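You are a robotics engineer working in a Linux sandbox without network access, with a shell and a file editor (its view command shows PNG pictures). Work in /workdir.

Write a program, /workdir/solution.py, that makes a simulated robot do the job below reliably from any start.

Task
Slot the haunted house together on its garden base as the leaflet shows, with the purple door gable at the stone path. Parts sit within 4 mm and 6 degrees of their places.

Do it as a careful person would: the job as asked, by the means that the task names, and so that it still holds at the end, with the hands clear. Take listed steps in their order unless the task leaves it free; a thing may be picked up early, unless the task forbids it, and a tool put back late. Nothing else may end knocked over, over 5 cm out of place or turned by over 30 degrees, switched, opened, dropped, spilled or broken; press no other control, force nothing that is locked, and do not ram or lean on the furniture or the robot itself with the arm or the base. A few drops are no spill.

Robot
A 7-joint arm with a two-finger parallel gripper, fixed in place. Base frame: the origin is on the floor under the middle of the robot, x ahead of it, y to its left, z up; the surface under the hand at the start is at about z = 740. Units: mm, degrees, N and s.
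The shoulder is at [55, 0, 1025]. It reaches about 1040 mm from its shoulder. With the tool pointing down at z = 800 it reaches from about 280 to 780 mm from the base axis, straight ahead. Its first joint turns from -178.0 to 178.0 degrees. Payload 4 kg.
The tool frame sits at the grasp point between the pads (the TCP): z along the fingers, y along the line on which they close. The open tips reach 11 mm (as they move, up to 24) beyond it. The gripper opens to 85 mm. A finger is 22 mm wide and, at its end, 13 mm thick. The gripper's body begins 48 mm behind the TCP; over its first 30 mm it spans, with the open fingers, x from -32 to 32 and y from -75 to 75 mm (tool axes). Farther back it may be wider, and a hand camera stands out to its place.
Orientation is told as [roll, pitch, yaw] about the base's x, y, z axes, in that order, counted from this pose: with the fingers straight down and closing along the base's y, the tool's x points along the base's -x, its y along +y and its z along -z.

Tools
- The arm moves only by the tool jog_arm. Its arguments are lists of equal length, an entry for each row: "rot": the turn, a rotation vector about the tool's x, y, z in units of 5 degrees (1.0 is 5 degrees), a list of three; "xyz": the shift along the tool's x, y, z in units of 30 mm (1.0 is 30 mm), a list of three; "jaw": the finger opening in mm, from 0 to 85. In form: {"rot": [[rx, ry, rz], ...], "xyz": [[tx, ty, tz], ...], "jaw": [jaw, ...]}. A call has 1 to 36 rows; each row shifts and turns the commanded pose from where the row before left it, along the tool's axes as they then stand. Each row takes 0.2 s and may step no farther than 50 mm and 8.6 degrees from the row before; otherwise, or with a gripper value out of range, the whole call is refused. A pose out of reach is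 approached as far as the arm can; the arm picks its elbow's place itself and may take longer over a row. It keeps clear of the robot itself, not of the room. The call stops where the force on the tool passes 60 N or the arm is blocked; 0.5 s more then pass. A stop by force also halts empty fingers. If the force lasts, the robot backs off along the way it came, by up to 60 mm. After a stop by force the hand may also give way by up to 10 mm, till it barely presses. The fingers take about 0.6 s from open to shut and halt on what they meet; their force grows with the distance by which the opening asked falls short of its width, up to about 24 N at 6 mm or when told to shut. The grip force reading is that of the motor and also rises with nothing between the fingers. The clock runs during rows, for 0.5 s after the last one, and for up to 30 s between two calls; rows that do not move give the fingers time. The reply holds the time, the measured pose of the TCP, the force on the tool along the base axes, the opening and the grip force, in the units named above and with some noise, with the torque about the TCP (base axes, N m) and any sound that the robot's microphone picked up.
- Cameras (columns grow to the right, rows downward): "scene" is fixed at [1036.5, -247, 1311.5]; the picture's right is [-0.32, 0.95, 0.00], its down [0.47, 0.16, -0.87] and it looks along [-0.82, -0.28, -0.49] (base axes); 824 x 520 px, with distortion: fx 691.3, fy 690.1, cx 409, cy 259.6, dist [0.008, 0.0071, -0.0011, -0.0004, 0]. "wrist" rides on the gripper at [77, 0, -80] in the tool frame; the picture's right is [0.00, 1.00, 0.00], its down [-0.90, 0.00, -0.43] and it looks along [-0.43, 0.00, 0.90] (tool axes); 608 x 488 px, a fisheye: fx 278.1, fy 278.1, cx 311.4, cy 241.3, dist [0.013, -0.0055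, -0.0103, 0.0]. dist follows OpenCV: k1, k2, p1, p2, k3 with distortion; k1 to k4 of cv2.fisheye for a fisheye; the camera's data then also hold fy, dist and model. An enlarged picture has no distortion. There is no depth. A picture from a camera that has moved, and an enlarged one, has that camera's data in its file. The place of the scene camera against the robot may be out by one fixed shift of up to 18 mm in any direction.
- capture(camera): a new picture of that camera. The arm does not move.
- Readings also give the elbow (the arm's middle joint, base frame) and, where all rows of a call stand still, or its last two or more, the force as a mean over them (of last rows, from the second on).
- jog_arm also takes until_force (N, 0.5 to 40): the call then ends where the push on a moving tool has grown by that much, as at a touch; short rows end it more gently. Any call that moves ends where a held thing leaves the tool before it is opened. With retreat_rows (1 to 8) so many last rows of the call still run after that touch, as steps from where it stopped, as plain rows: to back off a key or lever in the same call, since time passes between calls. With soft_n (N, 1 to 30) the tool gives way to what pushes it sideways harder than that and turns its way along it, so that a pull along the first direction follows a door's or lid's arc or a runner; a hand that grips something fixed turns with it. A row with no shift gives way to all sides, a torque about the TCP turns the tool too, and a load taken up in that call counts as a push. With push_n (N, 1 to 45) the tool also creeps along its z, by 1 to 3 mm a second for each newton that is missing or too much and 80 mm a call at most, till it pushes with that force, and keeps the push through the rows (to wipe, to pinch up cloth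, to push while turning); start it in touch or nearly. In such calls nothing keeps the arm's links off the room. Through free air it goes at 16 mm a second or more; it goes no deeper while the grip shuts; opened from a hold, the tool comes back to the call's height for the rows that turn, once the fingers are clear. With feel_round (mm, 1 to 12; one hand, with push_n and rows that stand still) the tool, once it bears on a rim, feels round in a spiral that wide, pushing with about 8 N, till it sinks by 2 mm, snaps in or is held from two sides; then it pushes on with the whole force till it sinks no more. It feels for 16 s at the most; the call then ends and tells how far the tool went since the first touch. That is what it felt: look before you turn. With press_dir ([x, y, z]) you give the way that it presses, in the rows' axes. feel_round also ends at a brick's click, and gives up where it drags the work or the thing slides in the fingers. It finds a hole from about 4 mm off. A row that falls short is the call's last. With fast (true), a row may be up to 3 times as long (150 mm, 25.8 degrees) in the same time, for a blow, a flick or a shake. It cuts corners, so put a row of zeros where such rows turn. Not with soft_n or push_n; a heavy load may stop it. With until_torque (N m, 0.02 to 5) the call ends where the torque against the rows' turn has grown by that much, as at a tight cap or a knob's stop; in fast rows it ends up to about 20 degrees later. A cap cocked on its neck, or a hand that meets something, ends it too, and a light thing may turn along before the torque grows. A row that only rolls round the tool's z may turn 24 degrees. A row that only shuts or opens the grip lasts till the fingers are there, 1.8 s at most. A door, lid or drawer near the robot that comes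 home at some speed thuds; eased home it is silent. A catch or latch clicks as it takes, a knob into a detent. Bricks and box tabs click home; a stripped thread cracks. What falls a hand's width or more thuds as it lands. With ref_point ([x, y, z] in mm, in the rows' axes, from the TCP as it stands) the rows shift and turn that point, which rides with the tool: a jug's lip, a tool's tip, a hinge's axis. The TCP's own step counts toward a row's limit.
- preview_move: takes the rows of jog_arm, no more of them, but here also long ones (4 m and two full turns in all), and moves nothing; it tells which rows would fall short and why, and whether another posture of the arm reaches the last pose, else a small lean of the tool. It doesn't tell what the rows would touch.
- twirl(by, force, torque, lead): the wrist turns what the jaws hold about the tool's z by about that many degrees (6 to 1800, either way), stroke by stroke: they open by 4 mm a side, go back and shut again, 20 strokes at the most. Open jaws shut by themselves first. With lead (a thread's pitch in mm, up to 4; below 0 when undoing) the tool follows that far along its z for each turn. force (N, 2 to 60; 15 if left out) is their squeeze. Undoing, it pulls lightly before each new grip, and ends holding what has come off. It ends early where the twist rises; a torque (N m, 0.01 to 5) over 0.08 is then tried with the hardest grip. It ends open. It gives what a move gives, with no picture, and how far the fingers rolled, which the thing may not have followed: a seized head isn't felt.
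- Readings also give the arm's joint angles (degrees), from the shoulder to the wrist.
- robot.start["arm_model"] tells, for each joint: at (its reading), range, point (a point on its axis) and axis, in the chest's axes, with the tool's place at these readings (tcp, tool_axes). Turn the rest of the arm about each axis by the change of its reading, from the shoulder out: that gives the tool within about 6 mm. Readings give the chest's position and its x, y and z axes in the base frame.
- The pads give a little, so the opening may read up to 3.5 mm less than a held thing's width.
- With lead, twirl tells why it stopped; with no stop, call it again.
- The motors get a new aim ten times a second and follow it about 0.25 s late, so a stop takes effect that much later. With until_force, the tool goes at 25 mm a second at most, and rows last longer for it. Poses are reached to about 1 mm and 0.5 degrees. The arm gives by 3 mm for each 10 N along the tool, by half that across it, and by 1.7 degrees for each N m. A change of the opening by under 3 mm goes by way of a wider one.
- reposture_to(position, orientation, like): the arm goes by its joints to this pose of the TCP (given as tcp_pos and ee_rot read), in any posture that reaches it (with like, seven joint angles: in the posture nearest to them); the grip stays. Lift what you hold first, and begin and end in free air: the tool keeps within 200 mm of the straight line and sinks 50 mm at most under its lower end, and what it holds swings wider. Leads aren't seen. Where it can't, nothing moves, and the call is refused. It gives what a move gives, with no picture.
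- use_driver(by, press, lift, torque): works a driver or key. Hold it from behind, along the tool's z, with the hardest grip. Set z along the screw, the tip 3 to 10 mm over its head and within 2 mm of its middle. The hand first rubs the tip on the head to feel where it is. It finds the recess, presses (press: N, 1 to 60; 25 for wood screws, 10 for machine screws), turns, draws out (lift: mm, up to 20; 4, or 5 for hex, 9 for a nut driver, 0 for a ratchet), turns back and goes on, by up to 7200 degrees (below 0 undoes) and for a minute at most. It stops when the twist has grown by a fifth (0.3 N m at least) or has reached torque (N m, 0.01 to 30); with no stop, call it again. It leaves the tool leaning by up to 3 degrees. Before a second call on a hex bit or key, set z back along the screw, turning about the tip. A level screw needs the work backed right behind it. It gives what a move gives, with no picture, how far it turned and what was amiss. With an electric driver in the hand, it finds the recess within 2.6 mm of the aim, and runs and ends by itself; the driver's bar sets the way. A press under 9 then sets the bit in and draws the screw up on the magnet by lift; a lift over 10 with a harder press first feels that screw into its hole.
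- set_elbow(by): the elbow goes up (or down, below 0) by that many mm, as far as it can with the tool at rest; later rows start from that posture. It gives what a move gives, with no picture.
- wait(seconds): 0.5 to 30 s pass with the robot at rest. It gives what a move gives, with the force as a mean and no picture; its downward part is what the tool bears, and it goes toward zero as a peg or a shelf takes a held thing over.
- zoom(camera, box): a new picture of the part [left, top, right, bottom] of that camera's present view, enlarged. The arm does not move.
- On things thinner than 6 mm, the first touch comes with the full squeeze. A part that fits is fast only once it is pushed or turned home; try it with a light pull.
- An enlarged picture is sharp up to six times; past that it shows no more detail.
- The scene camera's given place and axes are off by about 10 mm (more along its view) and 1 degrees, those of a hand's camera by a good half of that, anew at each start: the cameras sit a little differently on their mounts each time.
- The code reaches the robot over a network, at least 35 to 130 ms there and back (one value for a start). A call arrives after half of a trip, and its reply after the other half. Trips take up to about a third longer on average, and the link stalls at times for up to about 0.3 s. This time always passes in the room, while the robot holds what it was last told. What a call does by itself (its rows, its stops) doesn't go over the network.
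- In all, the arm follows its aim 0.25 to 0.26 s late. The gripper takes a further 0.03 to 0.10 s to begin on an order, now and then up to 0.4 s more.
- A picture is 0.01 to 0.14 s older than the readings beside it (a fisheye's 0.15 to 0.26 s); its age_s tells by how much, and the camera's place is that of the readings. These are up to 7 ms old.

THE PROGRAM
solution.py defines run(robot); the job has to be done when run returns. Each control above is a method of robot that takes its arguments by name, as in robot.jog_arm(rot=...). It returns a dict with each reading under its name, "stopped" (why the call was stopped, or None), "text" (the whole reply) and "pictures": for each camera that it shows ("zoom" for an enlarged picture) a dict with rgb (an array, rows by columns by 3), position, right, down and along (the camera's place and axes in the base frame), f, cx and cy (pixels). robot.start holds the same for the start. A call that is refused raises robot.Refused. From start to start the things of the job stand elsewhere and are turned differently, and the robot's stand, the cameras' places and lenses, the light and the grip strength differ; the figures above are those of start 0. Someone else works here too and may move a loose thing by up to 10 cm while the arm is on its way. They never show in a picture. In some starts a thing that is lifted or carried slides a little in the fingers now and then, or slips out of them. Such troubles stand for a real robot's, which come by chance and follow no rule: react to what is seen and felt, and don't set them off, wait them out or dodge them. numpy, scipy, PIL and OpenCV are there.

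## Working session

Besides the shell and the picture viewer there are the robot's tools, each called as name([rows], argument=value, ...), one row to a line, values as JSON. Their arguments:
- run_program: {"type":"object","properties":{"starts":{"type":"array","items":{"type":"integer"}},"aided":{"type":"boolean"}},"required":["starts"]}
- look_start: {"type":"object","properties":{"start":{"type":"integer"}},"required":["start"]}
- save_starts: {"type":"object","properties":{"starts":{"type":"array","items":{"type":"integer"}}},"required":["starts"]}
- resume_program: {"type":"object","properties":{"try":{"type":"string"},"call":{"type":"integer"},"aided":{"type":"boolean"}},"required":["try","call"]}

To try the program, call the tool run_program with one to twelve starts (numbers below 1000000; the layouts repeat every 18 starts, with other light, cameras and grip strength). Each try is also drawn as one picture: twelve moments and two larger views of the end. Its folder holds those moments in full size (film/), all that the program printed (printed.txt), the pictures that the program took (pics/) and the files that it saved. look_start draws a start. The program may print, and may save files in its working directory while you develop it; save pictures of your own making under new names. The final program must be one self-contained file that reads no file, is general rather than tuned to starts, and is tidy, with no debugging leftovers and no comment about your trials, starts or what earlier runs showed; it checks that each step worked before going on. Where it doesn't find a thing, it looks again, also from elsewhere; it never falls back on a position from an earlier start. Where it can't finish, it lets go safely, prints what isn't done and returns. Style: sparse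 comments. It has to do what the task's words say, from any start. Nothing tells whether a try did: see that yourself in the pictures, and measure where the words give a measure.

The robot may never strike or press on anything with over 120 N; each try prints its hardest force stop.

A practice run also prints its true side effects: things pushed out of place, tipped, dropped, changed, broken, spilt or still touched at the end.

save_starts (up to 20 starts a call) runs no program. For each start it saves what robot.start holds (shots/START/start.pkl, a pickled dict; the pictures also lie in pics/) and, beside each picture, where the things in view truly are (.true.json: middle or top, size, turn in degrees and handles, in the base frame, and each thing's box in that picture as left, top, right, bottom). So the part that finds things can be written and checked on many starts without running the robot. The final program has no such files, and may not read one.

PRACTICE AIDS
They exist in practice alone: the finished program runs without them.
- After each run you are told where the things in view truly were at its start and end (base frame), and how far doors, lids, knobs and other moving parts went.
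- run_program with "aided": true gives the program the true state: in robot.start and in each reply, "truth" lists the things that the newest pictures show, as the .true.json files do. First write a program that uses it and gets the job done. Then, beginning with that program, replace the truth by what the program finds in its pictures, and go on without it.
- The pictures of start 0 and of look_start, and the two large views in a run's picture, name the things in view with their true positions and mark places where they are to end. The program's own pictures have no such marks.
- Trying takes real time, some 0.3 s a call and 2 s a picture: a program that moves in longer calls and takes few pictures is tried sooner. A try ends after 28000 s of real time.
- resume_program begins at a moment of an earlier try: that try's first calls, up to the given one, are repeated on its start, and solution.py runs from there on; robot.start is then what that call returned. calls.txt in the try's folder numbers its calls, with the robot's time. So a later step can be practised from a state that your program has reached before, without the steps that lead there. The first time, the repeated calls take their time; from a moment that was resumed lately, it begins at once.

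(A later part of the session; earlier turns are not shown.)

run_program(starts=[122,123,124,125,126,127,128,129,130,131,132,133], aided=true)

```text
start 122: the program ran to its end; ended at 391 s after 220 calls; force stops 0; side effects: none; picture: runs/021_start122/film.png
truly, at the start (base frame, mm): garden base middle [321.0, -604.0, 748.0], turned 97.0 degrees; door gable middle [536.0, -565.0, 811.0], turned 172.0 degrees; window gable middle [119.0, -618.0, 811.0], turned 179.0 degrees; bare tree middle [120.0, -543.0, 796.0], turned 179.0 degrees; ghost middle [557.0, -416.0, 778.0], turned 172.0 degrees; house side middle [546.0, -491.0, 779.0], turned 172.0 degrees; house side middle [122.0, -468.0, 779.0], turned 179.0 degrees; house roof middle [364.0, -399.0, 789.0], turned -74.0 degrees; slotted block middle [120.0, -543.0, 748.0], turned 179.0 degrees
truly, at the end (base frame, mm): garden base middle [316.0, -579.0, 748.0], turned 98.0 degrees; door gable middle [340.0, -604.0, 811.0], turned 98.0 degrees; window gable middle [265.0, -615.0, 811.0], turned 98.0 degrees; bare tree middle [277.0, -516.0, 796.0], turned 98.0 degrees; ghost middle [355.0, -513.0, 778.0], turned 98.0 degrees; house side middle [296.0, -568.0, 791.0], turned -172.0 degrees; house side middle [308.0, -651.0, 791.0], turned -172.0 degrees; house roof middle [302.0, -610.0, 860.0], turned -82.0 degrees; slotted block middle [121.0, -542.0, 748.0], turned 179.0 degrees; slotted block middle [547.0, -490.0, 748.0], turned 172.0 degrees
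[220 391s] The house is together.
real 652 cpu 71

start 123: the program ran to its end; ended at 1510 s after 564 calls; force stops 0; side effects: none; picture: runs/021_start123/film.png
truly, at the start (base frame, mm): garden base middle [262.0, -656.0, 748.0], turned -168.0 degrees; door gable middle [522.0, -638.0, 811.0], turned -161.0 degrees; window gable middle [50.0, -631.0, 811.0], turned 178.0 degrees; bare tree middle [53.0, -557.0, 796.0], turned 178.0 degrees; ghost middle [473.0, -496.0, 778.0], turned -161.0 degrees; house side middle [498.0, -567.0, 779.0], turned -161.0 degrees; house side middle [56.0, -482.0, 779.0], turned 178.0 degrees; house roof middle [242.0, -446.0, 789.0], turned -19.0 degrees; slotted block middle [498.0, -567.0, 748.0], turned -161.0 degrees; slotted block middle [53.0, -557.0, 748.0], turned 178.0 degrees
truly, at the end (base frame, mm): garden base middle [283.0, -636.0, 748.0], turned -178.0 degrees; door gable middle [445.0, -740.0, 742.0], turned -175.0 degrees; window gable middle [313.0, -691.0, 811.0], turned -178.0 degrees; bare tree middle [53.0, -555.0, 796.0], turned 178.0 degrees; ghost middle [455.0, -462.0, 778.0], turned -169.0 degrees; house side middle [469.0, -535.0, 779.0], turned -169.0 degrees; house side middle [57.0, -480.0, 779.0], turned 178.0 degrees; house roof middle [242.0, -446.0, 789.0], turned -19.0 degrees; slotted block middle [53.0, -555.0, 748.0], turned 178.0 degrees; slotted block middle [469.0, -535.0, 748.0], turned -169.0 degrees
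[50 106s] Setback: the arm was stopped in row 17: the held thing left the tool; the commanded pose is now the measured one
[360 884s] Setback: the arm was stopped in row 10: the held thing left the tool; the commanded pose is now the measured one
[562 1504s] Stopped: there is no room for the hand at the door gable
[564 1510s] Not in place: door gable, side, side, roof, ghost, tree
real 1729 cpu 454

start 124: the program ran to its end; ended at 403 s after 235 calls; force stops 0; side effects: none; picture: runs/021_start124/film.png
truly, at the start (base frame, mm): garden base middle [266.0, -669.0, 748.0], turned -170.0 degrees; door gable middle [459.0, -625.0, 811.0], turned 159.0 degrees; window gable middle [52.0, -687.0, 811.0], turned 180.0 degrees; bare tree middle [52.0, -612.0, 796.0], turned 180.0 degrees; ghost middle [512.0, -484.0, 778.0], turned 159.0 degrees; house side middle [485.0, -555.0, 779.0], turned 159.0 degrees; house side middle [52.0, -537.0, 779.0], turned 180.0 degrees; house roof middle [296.0, -475.0, 789.0], turned -164.0 degrees; tea light middle [685.0, -450.0, 759.0], turned 0.0 degrees; slotted block middle [485.0, -555.0, 748.0], turned 159.0 degrees; tea light middle [755.0, -450.0, 759.0], turned 0.0 degrees
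truly, at the end (base frame, mm): garden base middle [264.0, -633.0, 748.0], turned -170.0 degrees; door gable middle [288.0, -608.0, 811.0], turned -170.0 degrees; window gable middle [302.0, -684.0, 811.0], turned -170.0 degrees; bare tree middle [202.0, -675.0, 796.0], turned -170.0 degrees; ghost middle [197.0, -596.0, 778.0], turned -170.0 degrees; house side middle [336.0, -639.0, 791.0], turned 100.0 degrees; house side middle [254.0, -653.0, 791.0], turned -80.0 degrees; house roof middle [295.0, -647.0, 860.0], turned -170.0 degrees; slotted block middle [52.0, -612.0, 748.0], turned 180.0 degrees; slotted block middle [486.0, -554.0, 748.0], turned 159.0 degrees
[235 403s] The house is together.
real 672 cpu 84

start 125: the program ran to its end; ended at 365 s after 212 calls; force stops 0; side effects: none; picture: runs/021_start125/film.png
truly, at the start (base frame, mm): garden base middle [204.0, -652.0, 748.0], turned 174.0 degrees; door gable middle [408.0, -631.0, 811.0], turned 161.0 degrees; window gable middle [19.0, -675.0, 811.0], turned -176.0 degrees; bare tree middle [14.0, -600.0, 796.0], turned -176.0 degrees; ghost middle [457.0, -490.0, 778.0], turned 161.0 degrees; house side middle [432.0, -560.0, 779.0], turned 161.0 degrees; house side middle [8.0, -525.0, 779.0], turned -176.0 degrees; house roof middle [243.0, -455.0, 789.0], turned -157.0 degrees; slotted block middle [14.0, -600.0, 748.0], turned -176.0 degrees; slotted block middle [432.0, -560.0, 748.0], turned 161.0 degrees
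truly, at the end (base frame, mm): garden base middle [206.0, -653.0, 748.0], turned 174.0 degrees; door gable middle [236.0, -636.0, 811.0], turned 175.0 degrees; window gable middle [228.0, -711.0, 811.0], turned 175.0 degrees; bare tree middle [135.0, -676.0, 796.0], turned 174.0 degrees; ghost middle [150.0, -599.0, 778.0], turned 174.0 degrees; house side middle [190.0, -669.0, 791.0], turned 84.0 degrees; house side middle [274.0, -677.0, 791.0], turned -96.0 degrees; house roof middle [232.0, -674.0, 860.0], turned -6.0 degrees; slotted block middle [13.0, -599.0, 748.0], turned -176.0 degrees; slotted block middle [433.0, -557.0, 748.0], turned 161.0 degrees; leaflet middle [243.0, -910.0, 873.0], turned -166.0 degrees
[212 365s] The house is together.
real 641 cpu 74

start 126: the program ran to its end; ended at 352 s after 202 calls; force stops 0; side effects: none; picture: runs/021_start126/film.png
truly, at the start (base frame, mm): garden base middle [325.0, -487.0, 748.0], turned 175.0 degrees; door gable middle [584.0, -518.0, 811.0], turned -150.0 degrees; window gable middle [102.0, -631.0, 811.0], turned 170.0 degrees; bare tree middle [115.0, -558.0, 796.0], turned 170.0 degrees; ghost middle [509.0, -389.0, 778.0], turned -150.0 degrees; house side middle [547.0, -454.0, 779.0], turned -150.0 degrees; house side middle [128.0, -484.0, 779.0], turned 170.0 degrees; house roof middle [334.0, -332.0, 789.0], turned 178.0 degrees; slotted block middle [115.0, -558.0, 748.0], turned 170.0 degrees; short leg middle [-204.0, -581.0, 775.0], turned 0.0 degrees; short leg middle [-204.0, -627.0, 775.0], turned 0.0 degrees
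truly, at the end (base frame, mm): garden base middle [326.0, -487.0, 748.0], turned 176.0 degrees; door gable middle [355.0, -469.0, 811.0], turned 176.0 degrees; window gable middle [349.0, -545.0, 811.0], turned 176.0 degrees; bare tree middle [256.0, -512.0, 796.0], turned 175.0 degrees; ghost middle [270.0, -435.0, 778.0], turned 175.0 degrees; house side middle [394.0, -510.0, 791.0], turned 86.0 degrees; house side middle [311.0, -504.0, 791.0], turned 86.0 degrees; house roof middle [352.0, -507.0, 860.0], turned 176.0 degrees; slotted block middle [115.0, -557.0, 748.0], turned 170.0 degrees; slotted block middle [547.0, -454.0, 748.0], turned -150.0 degrees
[202 352s] The house is together.
real 591 cpu 69

start 127: the program ran to its end; ended at 389 s after 228 calls; force stops 0; side effects: none; picture: runs/021_start127/film.png
truly, at the start (base frame, mm): garden base middle [378.0, -553.0, 748.0], turned 79.0 degrees; door gable middle [588.0, -523.0, 811.0], turned -179.0 degrees; window gable middle [164.0, -615.0, 811.0], turned 164.0 degrees; bare tree middle [185.0, -542.0, 796.0], turned 164.0 degrees; ghost middle [584.0, -373.0, 778.0], turned -179.0 degrees; house side middle [586.0, -448.0, 779.0], turned -179.0 degrees; house side middle [205.0, -470.0, 779.0], turned 164.0 degrees; house roof middle [289.0, -323.0, 789.0], turned -9.0 degrees; slotted block middle [185.0, -542.0, 748.0], turned 164.0 degrees
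truly, at the end (base frame, mm): garden base middle [379.0, -555.0, 748.0], turned 79.0 degrees; door gable middle [393.0, -587.0, 811.0], turned 79.0 degrees; window gable middle [318.0, -573.0, 811.0], turned 79.0 degrees; bare tree middle [362.0, -483.0, 796.0], turned 79.0 degrees; ghost middle [437.0, -506.0, 778.0], turned 79.0 degrees; house side middle [364.0, -538.0, 791.0], turned 169.0 degrees; house side middle [348.0, -621.0, 791.0], turned 169.0 degrees; house roof middle [356.0, -580.0, 860.0], turned -101.0 degrees; slotted block middle [185.0, -541.0, 748.0], turned 164.0 degrees; slotted block middle [586.0, -450.0, 748.0], turned -179.0 degrees
[228 389s] The house is together.
real 661 cpu 76

start 128: the program ran to its end; ended at 376 s after 202 calls; force stops 0; side effects: none; picture: runs/021_start128/film.png
truly, at the start (base frame, mm): garden base middle [276.0, -571.0, 748.0], turned 5.0 degrees; door gable middle [480.0, -515.0, 811.0], turned 166.0 degrees; window gable middle [64.0, -661.0, 811.0], turned -176.0 degrees; bare tree middle [59.0, -587.0, 796.0], turned -176.0 degrees; ghost middle [515.0, -369.0, 778.0], turned 166.0 degrees; house side middle [498.0, -442.0, 779.0], turned 166.0 degrees; house side middle [53.0, -512.0, 779.0], turned -176.0 degrees; house roof middle [220.0, -356.0, 789.0], turned 117.0 degrees; slotted block middle [498.0, -442.0, 748.0], turned 166.0 degrees
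truly, at the end (base frame, mm): garden base middle [275.0, -571.0, 748.0], turned 5.0 degrees; door gable middle [249.0, -594.0, 811.0], turned 6.0 degrees; window gable middle [241.0, -518.0, 811.0], turned 6.0 degrees; bare tree middle [339.0, -535.0, 796.0], turned 5.0 degrees; ghost middle [338.0, -614.0, 778.0], turned 6.0 degrees; house side middle [203.0, -561.0, 791.0], turned 96.0 degrees; house side middle [287.0, -552.0, 791.0], turned -84.0 degrees; house roof middle [245.0, -557.0, 860.0], turned -175.0 degrees; slotted block middle [58.0, -586.0, 748.0], turned -176.0 degrees; slotted block middle [498.0, -443.0, 748.0], turned 166.0 degrees; leaflet middle [250.0, -833.0, 873.0], turned -179.0 degrees
[202 376s] The house is together.
real 633 cpu 75

start 129: the program ran to its end; ended at 368 s after 219 calls; force stops 0; side effects: none; picture: runs/021_start129/film.png
truly, at the start (base frame, mm): garden base middle [368.0, -567.0, 748.0], turned -178.0 degrees; door gable middle [568.0, -529.0, 811.0], turned -179.0 degrees; window gable middle [156.0, -523.0, 811.0], turned 179.0 degrees; bare tree middle [157.0, -448.0, 796.0], turned 179.0 degrees; ghost middle [565.0, -379.0, 778.0], turned -179.0 degrees; house side middle [566.0, -454.0, 779.0], turned -179.0 degrees; house side middle [158.0, -373.0, 779.0], turned 179.0 degrees; house roof middle [404.0, -391.0, 789.0], turned -26.0 degrees; short leg middle [-154.0, -581.0, 775.0], turned 0.0 degrees; short leg middle [-154.0, -627.0, 775.0], turned 0.0 degrees; long leg middle [-146.0, -673.0, 777.0], turned 0.0 degrees; leg block middle [-150.0, -650.0, 751.0], turned 180.0 degrees; long leg middle [-146.0, -719.0, 777.0], turned 0.0 degrees; slotted block middle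 [157.0, -448.0, 748.0], turned 179.0 degrees
truly, at the end (base frame, mm): garden base middle [369.0, -567.0, 748.0], turned -177.0 degrees; door gable middle [396.0, -546.0, 811.0], turned -177.0 degrees; window gable middle [400.0, -622.0, 811.0], turned -177.0 degrees; bare tree middle [303.0, -601.0, 796.0], turned -177.0 degrees; ghost middle [307.0, -523.0, 778.0], turned -177.0 degrees; house side middle [357.0, -586.0, 791.0], turned 93.0 degrees; house side middle [441.0, -581.0, 791.0], turned 93.0 degrees; house roof middle [398.0, -585.0, 860.0], turned 3.0 degrees; slotted block middle [158.0, -450.0, 748.0], turned 179.0 degrees; slotted block middle [566.0, -454.0, 748.0], turned -179.0 degrees; leaflet middle [338.0, -833.0, 873.0], turned 167.0 degrees
[219 368s] The house is together.
real 627 cpu 74

start 130: the program ran to its end; ended at 407 s after 236 calls; force stops 0; side effects: none; picture: runs/021_start130/film.png
truly, at the start (base frame, mm): garden base middle [219.0, -609.0, 748.0], turned -172.0 degrees; door gable middle [441.0, -598.0, 811.0], turned -172.0 degrees; window gable middle [14.0, -714.0, 811.0], turned 177.0 degrees; bare tree middle [18.0, -639.0, 796.0], turned 177.0 degrees; ghost middle [421.0, -449.0, 778.0], turned -172.0 degrees; house side middle [431.0, -523.0, 779.0], turned -172.0 degrees; house side middle [22.0, -565.0, 779.0], turned 177.0 degrees; house roof middle [237.0, -435.0, 789.0], turned 18.0 degrees; slotted block middle [431.0, -523.0, 748.0], turned -172.0 degrees
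truly, at the end (base frame, mm): garden base middle [220.0, -609.0, 748.0], turned -172.0 degrees; door gable middle [245.0, -586.0, 811.0], turned -172.0 degrees; window gable middle [256.0, -661.0, 811.0], turned -172.0 degrees; bare tree middle [157.0, -648.0, 796.0], turned -172.0 degrees; ghost middle [154.0, -570.0, 778.0], turned -172.0 degrees; house side middle [209.0, -630.0, 791.0], turned 98.0 degrees; house side middle [292.0, -618.0, 791.0], turned -82.0 degrees; house roof middle [251.0, -624.0, 860.0], turned 8.0 degrees; slotted block middle [19.0, -636.0, 748.0], turned 177.0 degrees; slotted block middle [431.0, -525.0, 748.0], turned -172.0 degrees
[236 407s] The house is together.
real 664 cpu 79

start 131: the program ran to its end; ended at 360 s after 208 calls; force stops 0; side effects: none; picture: runs/021_start131/film.png
truly, at the start (base frame, mm): garden base middle [221.0, -617.0, 748.0], turned -175.0 degrees; door gable middle [420.0, -647.0, 811.0], turned 160.0 degrees; window gable middle [16.0, -671.0, 811.0], turned -176.0 degrees; bare tree middle [11.0, -597.0, 796.0], turned -176.0 degrees; ghost middle [471.0, -506.0, 778.0], turned 160.0 degrees; house side middle [445.0, -576.0, 779.0], turned 160.0 degrees; house side middle [6.0, -522.0, 779.0], turned -176.0 degrees; house roof middle [174.0, -435.0, 789.0], turned -119.0 degrees; slotted block middle [445.0, -576.0, 748.0], turned 160.0 degrees; tea light middle [635.0, -450.0, 759.0], turned 0.0 degrees
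truly, at the end (base frame, mm): garden base middle [221.0, -616.0, 748.0], turned -175.0 degrees; door gable middle [247.0, -594.0, 811.0], turned -175.0 degrees; window gable middle [254.0, -670.0, 811.0], turned -175.0 degrees; bare tree middle [156.0, -653.0, 796.0], turned -175.0 degrees; ghost middle [157.0, -574.0, 778.0], turned -175.0 degrees; house side middle [209.0, -636.0, 791.0], turned 95.0 degrees; house side middle [292.0, -628.0, 791.0], turned -85.0 degrees; house roof middle [251.0, -632.0, 860.0], turned 5.0 degrees; slotted block middle [12.0, -596.0, 748.0], turned -176.0 degrees; slotted block middle [445.0, -577.0, 748.0], turned 160.0 degrees
[208 360s] The house is together.
real 606 cpu 69

start 132: the program ran to its end; ended at 361 s after 216 calls; force stops 0; side effects: none; picture: runs/021_start132/film.png
truly, at the start (base frame, mm): garden base middle [601.0, -369.0, 748.0], turned -132.0 degrees; door gable middle [750.0, -230.0, 811.0], turned -132.0 degrees; window gable middle [498.0, -551.0, 811.0], turned -133.0 degrees; bare tree middle [443.0, -501.0, 796.0], turned -133.0 degrees; ghost middle [639.0, -130.0, 778.0], turned -132.0 degrees; house side middle [694.0, -180.0, 779.0], turned -132.0 degrees; house side middle [388.0, -450.0, 779.0], turned -133.0 degrees; house roof middle [486.0, -218.0, 789.0], turned 120.0 degrees; short leg middle [267.0, -767.0, 775.0], turned 45.0 degrees; slotted block middle [443.0, -501.0, 748.0], turned -133.0 degrees
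truly, at the end (base frame, mm): garden base middle [601.0, -369.0, 748.0], turned -132.0 degrees; door gable middle [604.0, -335.0, 811.0], turned -132.0 degrees; window gable middle [661.0, -386.0, 811.0], turned -132.0 degrees; bare tree middle [578.0, -440.0, 796.0], turned -132.0 degrees; ghost middle [524.0, -382.0, 778.0], turned -132.0 degrees; house side middle [604.0, -391.0, 791.0], turned 138.0 degrees; house side middle [661.0, -329.0, 791.0], turned -42.0 degrees; house roof middle [633.0, -361.0, 860.0], turned -132.0 degrees; slotted block middle [443.0, -500.0, 748.0], turned -132.0 degrees; slotted block middle [695.0, -181.0, 748.0], turned -132.0 degrees
[216 361s] The house is together.
real 620 cpu 72

start 133: the program ran to its end; ended at 375 s after 196 calls; force stops 0; side effects: none; picture: runs/021_start133/film.png
truly, at the start (base frame, mm): garden base middle [315.0, -518.0, 748.0], turned -5.0 degrees; door gable middle [541.0, -521.0, 811.0], turned 178.0 degrees; window gable middle [124.0, -526.0, 811.0], turned -174.0 degrees; bare tree middle [116.0, -451.0, 796.0], turned -174.0 degrees; ghost middle [546.0, -371.0, 778.0], turned 178.0 degrees; house side middle [543.0, -446.0, 779.0], turned 178.0 degrees; house side middle [107.0, -377.0, 779.0], turned -174.0 degrees; house roof middle [343.0, -332.0, 789.0], turned -154.0 degrees; slotted block middle [116.0, -451.0, 748.0], turned -174.0 degrees
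truly, at the end (base frame, mm): garden base middle [315.0, -519.0, 748.0], turned -5.0 degrees; door gable middle [286.0, -536.0, 811.0], turned -5.0 degrees; window gable middle [293.0, -460.0, 811.0], turned -5.0 degrees; bare tree middle [386.0, -495.0, 796.0], turned -5.0 degrees; ghost middle [371.0, -572.0, 778.0], turned -5.0 degrees; house side middle [248.0, -494.0, 791.0], turned 85.0 degrees; house side middle [331.0, -502.0, 791.0], turned 85.0 degrees; house roof middle [289.0, -498.0, 860.0], turned 175.0 degrees; slotted block middle [116.0, -451.0, 748.0], turned -174.0 degrees; slotted block middle [543.0, -446.0, 748.0], turned 178.0 degrees; leaflet middle [334.0, -748.0, 873.0], turned 175.0 degrees
[196 375s] The house is together.
real 623 cpu 70
```

```bash
cd /workdir; grep -v "preview\|relocate" runs/021_start123/dbg.txt | sed -n '18,200p' | cut -c1-210
```

```text
[50 106s] Setback: the arm was stopped in row 17: the held thing left the tool; the commanded pose is now the measured one
[60 122s] hunt window gable 0.89+0.38 0.20+0.24 0.18+0.21 0.19+0.21 0.16+0.20 0.89+0.19 0.11+0.19 0.20+0.18 0.14+0.38 0.00+0.38
[68 154s] inspect window gable 0.90 [ 347.2 -739.   752.1] [[-0.02, 0.16, -0.99], [0.13, -0.98, -0.16]]
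[68 154s]      truth: est-true [ 0.7  0.6 -0.3] tilt est/true 99.1 99 
[68 154s] drag window gable 20 134 [-25. -25.   0.] [ -1.  11.   4. -13. -22. -59.]
[71 168s]   touch [ 0.5 -0.1  5.5]
[72 176s]   dragged [-20.2 -29.4   2.3] [1.9, 1.4, 6.0]
[83 192s] hunt window gable 0.86+0.25 0.19+0.15 0.17+0.15 0.86+0.15 0.18+0.14 0.07+0.11 0.15+0.11 0.17+0.11 0.09+0.25 0.09+0.25 0.15+0.25 0.15+0.25
[91 223s] inspect window gable 0.77 [ 328.6 -765.7  749.7] [[-0.02, 0.13, -0.99], [0.29, -0.95, -0.13]]
[91 223s]      truth: est-true [0.5 0.8 0.5] tilt est/true 97.2 97 
[91 223s] drag window gable 22 139 [-34.  -9.   0.] [ -3.  11.   3. -13. -22. -59.]
[94 236s]   touch [-2.1 -0.2  5.3]
[95 244s]   dragged [-32.8 -13.3   3.9] [3.3, 0.1, 6.8]
[106 261s] hunt window gable 0.83+0.47 0.82+0.42 0.19+0.35 0.19+0.33 0.15+0.32 0.20+0.30 0.15+0.30 0.21+0.26 0.09+0.47 0.08+0.47 0.08+0.47 0.08+0.47
[114 293s] inspect window gable 0.86 [ 301.8 -770.5  749.6] [[0.02, -0.13, 0.99], [0.53, -0.84, -0.12]]
[114 293s]      truth: est-true [-0.3  0.1  0.1] tilt est/true 97.0 97 
[114 293s] drag window gable 24 138 [-34.   9.   0.] [ -6.  10.   3. -13. -22. -59.]
[117 306s]   touch [-2.9  0.8  5.2]
[118 314s]   dragged [-31.3   3.7   5.1] [2.6, -1.7, 7.6]
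[129 331s] hunt window gable 0.81+0.38 0.18+0.26 0.14+0.23 0.18+0.22 0.22+0.22 0.14+0.22 0.13+0.18 0.19+0.18 0.10+0.38 0.10+0.38 0.14+0.38 0.14+0.38
[137 363s] inspect window gable 0.77 [ 274.  -766.2  748.8] [[-0.02, 0.14, -0.99], [0.54, -0.83, -0.13]]
[137 363s]      truth: est-true [ 0.8  0.8 -0.5] tilt est/true 97.4 97 
[137 363s] drag window gable 20 133 [-34.   9.   0.] [ -6.  10.   4. -13. -22. -59.]
[140 376s]   touch [-3.2  1.7  6.2]
[141 384s]   dragged [-31.6   5.4   6.1] [3.9, -1.5, 8.3]
[152 401s] hunt window gable 0.80+0.44 0.82+0.35 0.19+0.31 0.19+0.31 0.16+0.28 0.22+0.28 0.12+0.28 0.11+0.27 0.05+0.44 0.05+0.44 0.17+0.44 0.18+0.44
[160 424s] inspect window gable 0.73 [ 243.6 -761.3  749.6] [[-0.01, 0.14, -0.99], [0.56, -0.82, -0.12]]
[160 424s]      truth: est-true [ 0.3 -0.  -0.1] tilt est/true 97.1 97 
[160 424s] drag window gable 23 109 [-35.   0.   0.] [ -7.   9.   3.  -9.  -9. -90.]
[163 438s]   touch [-3.4  3.2  3.5]
[164 446s]   dragged [-35.6   0.1   2.9] [1.4, -1.2, 5.5]
[175 462s] hunt window gable 0.81+0.61 0.23+0.48 0.19+0.47 0.15+0.45 0.14+0.43 0.20+0.43 0.04+0.61 0.04+0.61 0.19+0.61 0.19+0.61
[183 491s] inspect window gable 0.86 [ 210.3 -762.9  748.7] [[-0.03, -0.16, 0.99], [0.6, -0.79, -0.11]]
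[183 491s]      truth: est-true [-0.3  0.1 -0.7] tilt est/true 96.4 96 
[183 491s] drag window gable 24 93 [-35.   0.   0.] [ -7.   9.   3.  -9.  -9. -90.]
[186 504s]   touch [-3.4  1.5  3.6]
[187 512s]   dragged [-37.1  -1.5   2.5] [1.4, 0.0, 6.8]
[198 529s] hunt window gable 0.80+0.62 0.80+0.58 0.12+0.46 0.19+0.44 0.18+0.44 0.13+0.43 0.20+0.42 0.14+0.62 0.14+0.62 0.08+0.62 0.07+0.62
[206 559s] inspect window gable 0.79 [ 176.8 -763.5  748. ] [[0.02, 0.16, -0.99], [0.63, -0.77, -0.11]]
[206 559s]      truth: est-true [0.4 0.5 0.2] tilt est/true 96.1 95 
[206 559s] drag window gable 24 86 [-34.   9.   0.] [ -8.   9.   3.  -9.  -9. -90.]
[209 573s]   touch [-1.1  1.9  3.6]
[210 580s]   dragged [-33.2   6.3  -6.7] [2.4, 0.7, 5.9]
[221 598s] hunt window gable 0.77+0.49 0.77+0.40 0.18+0.35 0.22+0.31 0.16+0.30 0.20+0.30 0.12+0.27 0.13+0.27 0.07+0.49 0.08+0.49 0.05+0.49 0.05+0.49
[229 629s] inspect window gable 0.81 [ 147.2 -758.2  741.4] [[0.0, 0.0, 1.0], [0.61, -0.79, 0.0]]
[229 629s]      truth: est-true [-0.6 -0.2 -0.5] tilt est/true 89.9 90 
[230 629s] plan window gable cost 321 stage 2>2 on base way 1 40 at [  0. -13.] tilt 0 0 stretch 706 726 twist 34 -107
[237 649s]   at grip False [-0.71  0.23 -0.72 -0.12 -0.07  0.22] [0.7, 0.6, 1.4]
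[238 650s]   grip 40.1 25.6 [-0.1, 0.9, 3.3]
[239 650s]   hold 0.83 [0.35 0.83] [ 0.29  0.31 -0.17  0.01  0.06  0.2 ]
[239 650s]      truth: est-true [ 0.   0.1 -0.3] tilt est/true 89.9 90 
[241 652s]   hold 0.86 [0.35 0.86] [ 0.08  0.15 -0.21 -0.07 -0.97 -0.01]
[241 652s]      truth: est-true [-0.1 -0.1  0. ] tilt est/true 90.8 91 
[244 662s]   laid 12.3006462484758 [-0.21  1.35  0.58] 40.1
[254 678s] inspect window gable 0.88 [ 236.8 -685.   757.4] [[-0.0, 0.0, 1.0], [-1.0, -0.05, -0.0]]
[254 678s]      truth: est-true [-0.3 -0.2  0.1] tilt est/true 90.1 90 
[255 678s] plan window gable cost 211 stage 2>2 on base way 1 79.4 at [ 0. 83.] tilt 0 0 stretch 704 642 twist 81 -50
[261 698s]   at grip False [-0.54 -0.12  0.82 -0.04  0.17 -0.07] [-0.7, 0.1, 2.2]
[262 699s]   grip 79.3 25.8 [0.3, -1.5, 6.2]
[263 699s]   hold 0.91 [0.35 0.91] [ 0.97  0.19 -0.08  0.11 -0.16  1.13]
[263 699s]      truth: est-true [-0.  -0.2  0.1] tilt est/true 90.0 90 
[265 701s]   hold 0.93 [0.35 0.93] [ 0.25 -0.16  0.18 -0.    0.13  0.05]
[265 701s]      truth: est-true [0.4 0.2 0.7] tilt est/true 89.9 90 
[268 710s]   laid 11.999997186522819 [ 0.53 -0.14  0.14] 79.3
[278 725s] inspect window gable 0.92 [ 342.7 -594.9  757.1] [[-0.0, 0.0, 1.0], [0.37, 0.93, -0.0]]
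[278 725s]      truth: est-true [ 0.4 -0.5  0.2] tilt est/true 90.1 90 
[279 725s] plan window gable cost 120 stage 2>1 on rack way 2 4 at [  0. 138.] tilt 50 0 stretch 505 656 twist -143 88
[285 747s]   at grip False [ 0.38 -0.39  1.89  0.2  -0.05 -0.11] [0.1, 0.4, -0.4]
[287 749s]   pinch 11.8 25.6 [0.9, -0.5, 2.3]
[287 749s]      truth: est-true [ 0.6 -2.4  3.4] tilt est/true 90.1 88 <<<<<
[289 753s]   grip 4.0 21.6 [-0.5, 0.5, -0.5]
[290 753s]   hold 0.78 [0.35 0.74 0.74 0.77 0.78 0.69] [ 0.25  0.36  2.34 -0.61  0.3  -0.07]
[290 753s]      truth: est-true [-0.  -0.5 -0.8] tilt est/true 50.8 51 
[292 756s]   hold 0.83 [0.35 0.75 0.75 0.78 0.83 0.83] [ 0.15  0.15 -2.86  0.05 -0.18  0.04]
[292 756s]      truth: est-true [ 0.1 -0.1 -3.1] tilt est/true 50.8 51 <<<<<
[298 775s]   hold 0.88 [0.35 0.69 0.69 0.76 0.88 0.88] [-0.12 -0.2  -4.35  0.78 -0.19 -0.06]
[298 775s]      truth: est-true [-0.7 -0.  -1.2] tilt est/true 1.2 1 
[302 780s]   entry [ 0.28 -0.66 14.27] [ 0.28 -0.09  0.1 ]
[303 784s]   down True [ 0.04  0.5  -1.43] [-0.3, 0.0, -0.3]
[305 784s]   hold 0.92 [0.35 0.77 0.7  0.7  0.76 0.92] [ 0.21 -0.02  0.08 -0.36  0.16 -0.02]
[305 784s]      truth: est-true [-0.1 -0.5 -1.4] tilt est/true 0.6 0 
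[305 784s]   seated True [-0.11 -0.25 -1.35]
[310 790s]   check 0.77 [0.07 0.05 0.28 0.08 0.05 0.16]
[311 790s] plan window gable cost 54 stage 1>0 on base way 0 4 at [ 0. 94.] tilt 20 20 stretch 647 717 twist 89 72
[317 801s]   at grip False [ 0.45 -0.36 -0.99  0.35  0.    0.14] [-0.3, 0.5, 0.5]
[318 802s]   grip 4.3 22.1 [0.6, -0.7, 0.2]
[319 802s]   hold 0.83 [0.35 0.83] [-0.34  0.21  0.06  0.11  0.13 -0.09]
[319 802s]      truth: est-true [ 0.4 -0.1  0. ] tilt est/true 0.2 0 
[321 804s]   hold 0.89 [0.35 0.83 0.89 0.83 0.83 0.71 0.58 0.47 0.45 0.4  0.45 0.24 0.22 0.2  0.18 0.15] [ 0.12  0.13  4.9  -0.11 -0.28 -0.  ]
[321 804s]      truth: est-true [-0.1  0.   5.1] tilt est/true 0.4 0 <<<<<
[326 817s]   hold 0.91 [0.35 0.91 0.87 0.91 0.91 0.91 0.58 0.49 0.43 0.37 0.28 0.26 0.22 0.2  0.18 0.16] [-0.41 -0.36 -5.75 -0.18  0.13  0.29]
[326 817s]      truth: est-true [-0.2 -0.5 -0.2] tilt est/true 0.4 0 
[330 823s]   entry [ 0.17  0.27 14.71] [-0.   -0.08 -0.2 ]
[331 827s]   down True [-0.14  0.19 -0.89] [1.1, 0.5, 0.4]
[333 827s]   hold 0.93 [0.35 0.93 0.85 0.93 0.93 0.81 0.79 0.48 0.47 0.39 0.47 0.25 0.25 0.22 0.2  0.17] [ 0.43  0.58  1.25  0.05 -0.08 -0.24]
[333 827s]      truth: est-true [-0.  -0.2  0.3] tilt est/true 0.1 0 
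[333 827s]   seated True [0.33 0.02 0.37]
[338 835s]   check 0.91 [-0.31  0.12 -0.07  0.07  0.24 -0.49]
[338 835s] plan door gable cost 510 stage 1>0 on base way 0 4 at [ 0. 94.] tilt 32 32 stretch 761 637 twist 73 71
[338 835s] slide rack [-16.1  36.3   0. ] [ -0. -37.  25.   0.   0.  90.]
[347 861s] plan door gable cost 64 stage 1>0 on base way 0 4 at [ 0. 94.] tilt 32 32 stretch 719 637 twist 71 71
[355 876s]   at grip False [-0.92 -0.81  0.39  0.26 -0.1   0.07] [0.5, -0.2, 0.1]
[356 878s]   grip 4.0 22.7 [0.0, -0.8, 1.2]
[357 878s]   hold 0.93 [0.35 0.93] [-0.83  0.25  0.03  0.06  0.11 -0.03]
[357 878s]      truth: est-true [ 0.2 -0.3  0. ] tilt est/true 0.2 0 
[359 880s]   hold 0.93 [0.35 0.93 0.93 0.93 0.93 0.78 0.77 0.38 0.44 0.42 0.42 0.41 0.18 0.17 0.16 0.18] [ 0.37  0.1   0.41 -0.09  0.01  0.06]
[359 880s]      truth: est-true [-0.4  0.3 -0.5] tilt est/true 0.3 0 
[360 884s]     !! stopped in row 10: the held thing left the tool; the commanded pose is now the measured one
[360 884s] Setback: the arm was stopped in row 10: the held thing left the tool; the commanded pose is now the measured one
[370 899s] hunt door gable 0.88+0.46 0.22+0.08 0.11+0.07 0.15+0.07 0.12+0.04 0.10+-0.02 0.27+-0.03 0.21+-0.03 0.06+0.46 0.06+0.46
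[378 930s] inspect door gable 0.83 [ 510.3 -644.1  754. ] [[0.06, -0.18, 0.98], [0.19, -0.96, -0.19]]
[378 930s]      truth: est-true [-0.6 -0.6 -0.1] tilt est/true 101.0 101 
[378 930s] drag door gable 19 141 [-25. -25.   0.] [ -2.  11.   4. -13. -22. -59.]
[381 943s]   touch [2.7 1.6 4.8]
[382 951s]   dragged [-19.7 -30.3   1.8] [0.7, -1.8, 4.2]
[393 968s] hunt door gable 0.86+0.70 0.09+0.19 0.85+0.19 0.11+0.18 0.10+0.16 0.11+0.16 0.10+0.15 0.06+0.14 0.04+0.70 0.05+0.70 0.10+0.70 0.10+0.70
[401 1000s] inspect door gable 0.88 [ 486.3 -674.5  751.9] [[0.04, -0.14, 0.99], [0.18, -0.97, -0.15]]
[401 1000s]      truth: est-true [-0.7  0.3  0.1] tilt est/true 98.6 99 
[401 1000s] drag door gable 24 135 [-35.   0.   0.] [ -2.  11.   4. -13. -22. -59.]
[404 1013s]   touch [0.  0.7 5.1]
[405 1020s]   dragged [-28.7  -3.7   4.5] [3.3, 0.2, 6.5]
[416 1037s] hunt door gable 0.86+0.53 0.86+0.20 0.13+0.12 0.12+0.11 0.09+0.08 0.13+0.08 0.11+0.06 0.09+0.02 0.04+0.53 0.04+0.53 0.10+0.53 0.10+0.53
[424 1070s] inspect door gable 0.88 [ 454.6 -678.8  751.3] [[0.03, -0.14, 0.99], [0.1, -0.98, -0.14]]
[424 1070s]      truth: est-true [-0.3 -0.4 -0.5] tilt est/true 98.3 98 
[424 1070s] drag door gable 19 140 [  9. -34.   0.] [ -1.  11.   4. -13. -22. -59.]
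[427 1083s]   touch [0.7 1.  5.4]
[428 1091s]   dragged [ 14.6 -41.   -8.1] [-0.3, 1.6, 5.4]
[439 1108s] hunt door gable 0.83+0.34 0.83+0.08 0.06+-0.04 0.06+-0.11 0.09+-0.11 0.09+-0.11 0.10+-0.13 0.11+-0.13 0.08+0.34 0.08+0.34 0.11+0.34 0.11+0.34
[447 1139s] inspect door gable 0.73 [ 466.  -712.9  741.4] [[-0.0, 0.03, 1.0], [0.12, -0.99, 0.03]]
[447 1139s]      truth: est-true [ 0.  -0.2 -0.3] tilt est/true 88.2 90 <<<<<
[447 1139s] drag door gable 12 184 [34.  9.  0.] [ -1.   9.   2. -13. -22. -59.]
[450 1152s]   touch [-0.4  0.2  3.7]
[451 1160s]   dragged [34.4  4.   3.7] [-2.5, -1.1, 5.4]
[462 1177s] hunt door gable 0.80+0.44 0.80+0.16 0.09+0.05 0.06+0.00 0.80+-0.00 0.13+-0.04 0.09+-0.07 0.16+-0.10 0.04+0.44 0.04+0.44 0.09+0.44 0.09+0.44
[470 1209s] hunt door gable 0.61+-0.14 0.12+-0.14 0.06+-0.14 0.11+-0.15 0.09+-0.15 0.09+-0.15 0.11+-0.15 0.08+-0.15 0.00+-0.14 0.00+-0.14 0.07+-0.14 0.07+-0.14
[470 1209s] inspect door gable 0.61 [ 502.1 -706.9  741.2] [[0.0, -0.0, 1.0], [0.11, -0.99, -0.0]]
[470 1209s]      truth: est-true [-0.8 -0.4 -0.4] tilt est/true 90.1 90 
[470 1209s] drag door gable 17 155 [-35.   0.   0.] [ -1.   9.   2. -13. -22. -59.]
[473 1241s]   touch [1.5 1.9 3.8]
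[474 1249s]   dragged [-24.5  -2.    3.6] [2.4, 0.3, 8.1]
[485 1266s] hunt door gable 0.86+0.27 0.86+0.01 0.08+-0.10 0.07+-0.14 0.06+-0.15 0.10+-0.16 0.08+-0.16 0.17+-0.16 0.10+0.27 0.10+0.27 0.11+0.27 0.11+0.27
[493 1289s] inspect door gable 0.84 [ 470.2 -708.   741.2] [[-0.0, 0.02, 1.0], [0.08, -1.0, 0.02]]
[493 1289s]      truth: est-true [-0.7 -0.4 -0.3] tilt est/true 89.0 90 
[493 1289s] drag door gable 13 179 [-25. -25.   0.] [ -1.   9.   2.  -6. -23. -30.]
[496 1304s]   touch [-0.3  0.3  4. ]
[497 1311s]   dragged [-20.7 -26.4   3.9] [3.0, 1.1, 6.9]
[508 1329s] hunt door gable 0.86+0.31 0.85+0.09 0.08+-0.07 0.12+-0.12 0.11+-0.12 0.07+-0.13 0.17+-0.14 0.11+-0.14 0.10+0.31 0.09+0.31 0.12+0.31 0.12+0.31
[516 1362s] inspect door gable 0.86 [ 450.5 -733.5  741.5] [[0.0, 0.0, 1.0], [0.08, -1.0, 0.0]]
[516 1362s]      truth: est-true [-0.5 -0.1  0.3] tilt est/true 89.7 90 
[516 1362s] drag door gable 18 168 [ 0. 35.  0.] [ -1.   9.   2. -13. -22. -59.]
[519 1376s]   touch [ 0.2 -1.4  3.5]
[520 1384s]   dragged [ 1.  26.4  3.5] [-0.3, -2.5, 7.3]
[531 1400s] hunt door gable 0.85+0.36 0.85+0.14 0.08+-0.03 0.86+-0.03 0.12+-0.09 0.15+-0.11 0.15+-0.13 0.07+-0.13 0.08+0.36 0.08+0.36 0.09+0.36 0.09+0.36
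[539 1434s] inspect door gable 0.78 [ 451.7 -703.3  741.7] [[0.0, 0.01, 1.0], [0.1, -0.99, 0.01]]
[539 1434s]      truth: est-true [-0.3  0.1  0. ] tilt est/true 89.6 90 
[539 1434s] drag door gable 10 161 [ -9. -34.   0.] [ -1.   9.   2. -13. -22. -59.]
[542 1448s]   touch [0.3 0.1 3.2]
[543 1455s]   dragged [ -6.6 -35.5   3.2] [-0.4, 2.0, 6.1]
[554 1472s] hunt door gable 0.85+0.43 0.84+0.24 0.07+0.03 0.85+0.02 0.11+-0.00 0.08+-0.02 0.10+-0.03 0.09+-0.05 0.08+0.43 0.08+0.43 0.08+0.43 0.08+0.43
[562 1504s] inspect door gable 0.82 [ 444.4 -739.   742. ] [[-0.0, -0.02, -1.0], [0.09, -1.0, 0.02]]
[562 1504s]      truth: est-true [ 0.6 -0.4 -0.3] tilt est/true 89.1 90 
[562 1504s] Stopped: there is no room for the hand at the door gable
[564 1510s] Not in place: door gable, side, side, roof, ghost, tree
```

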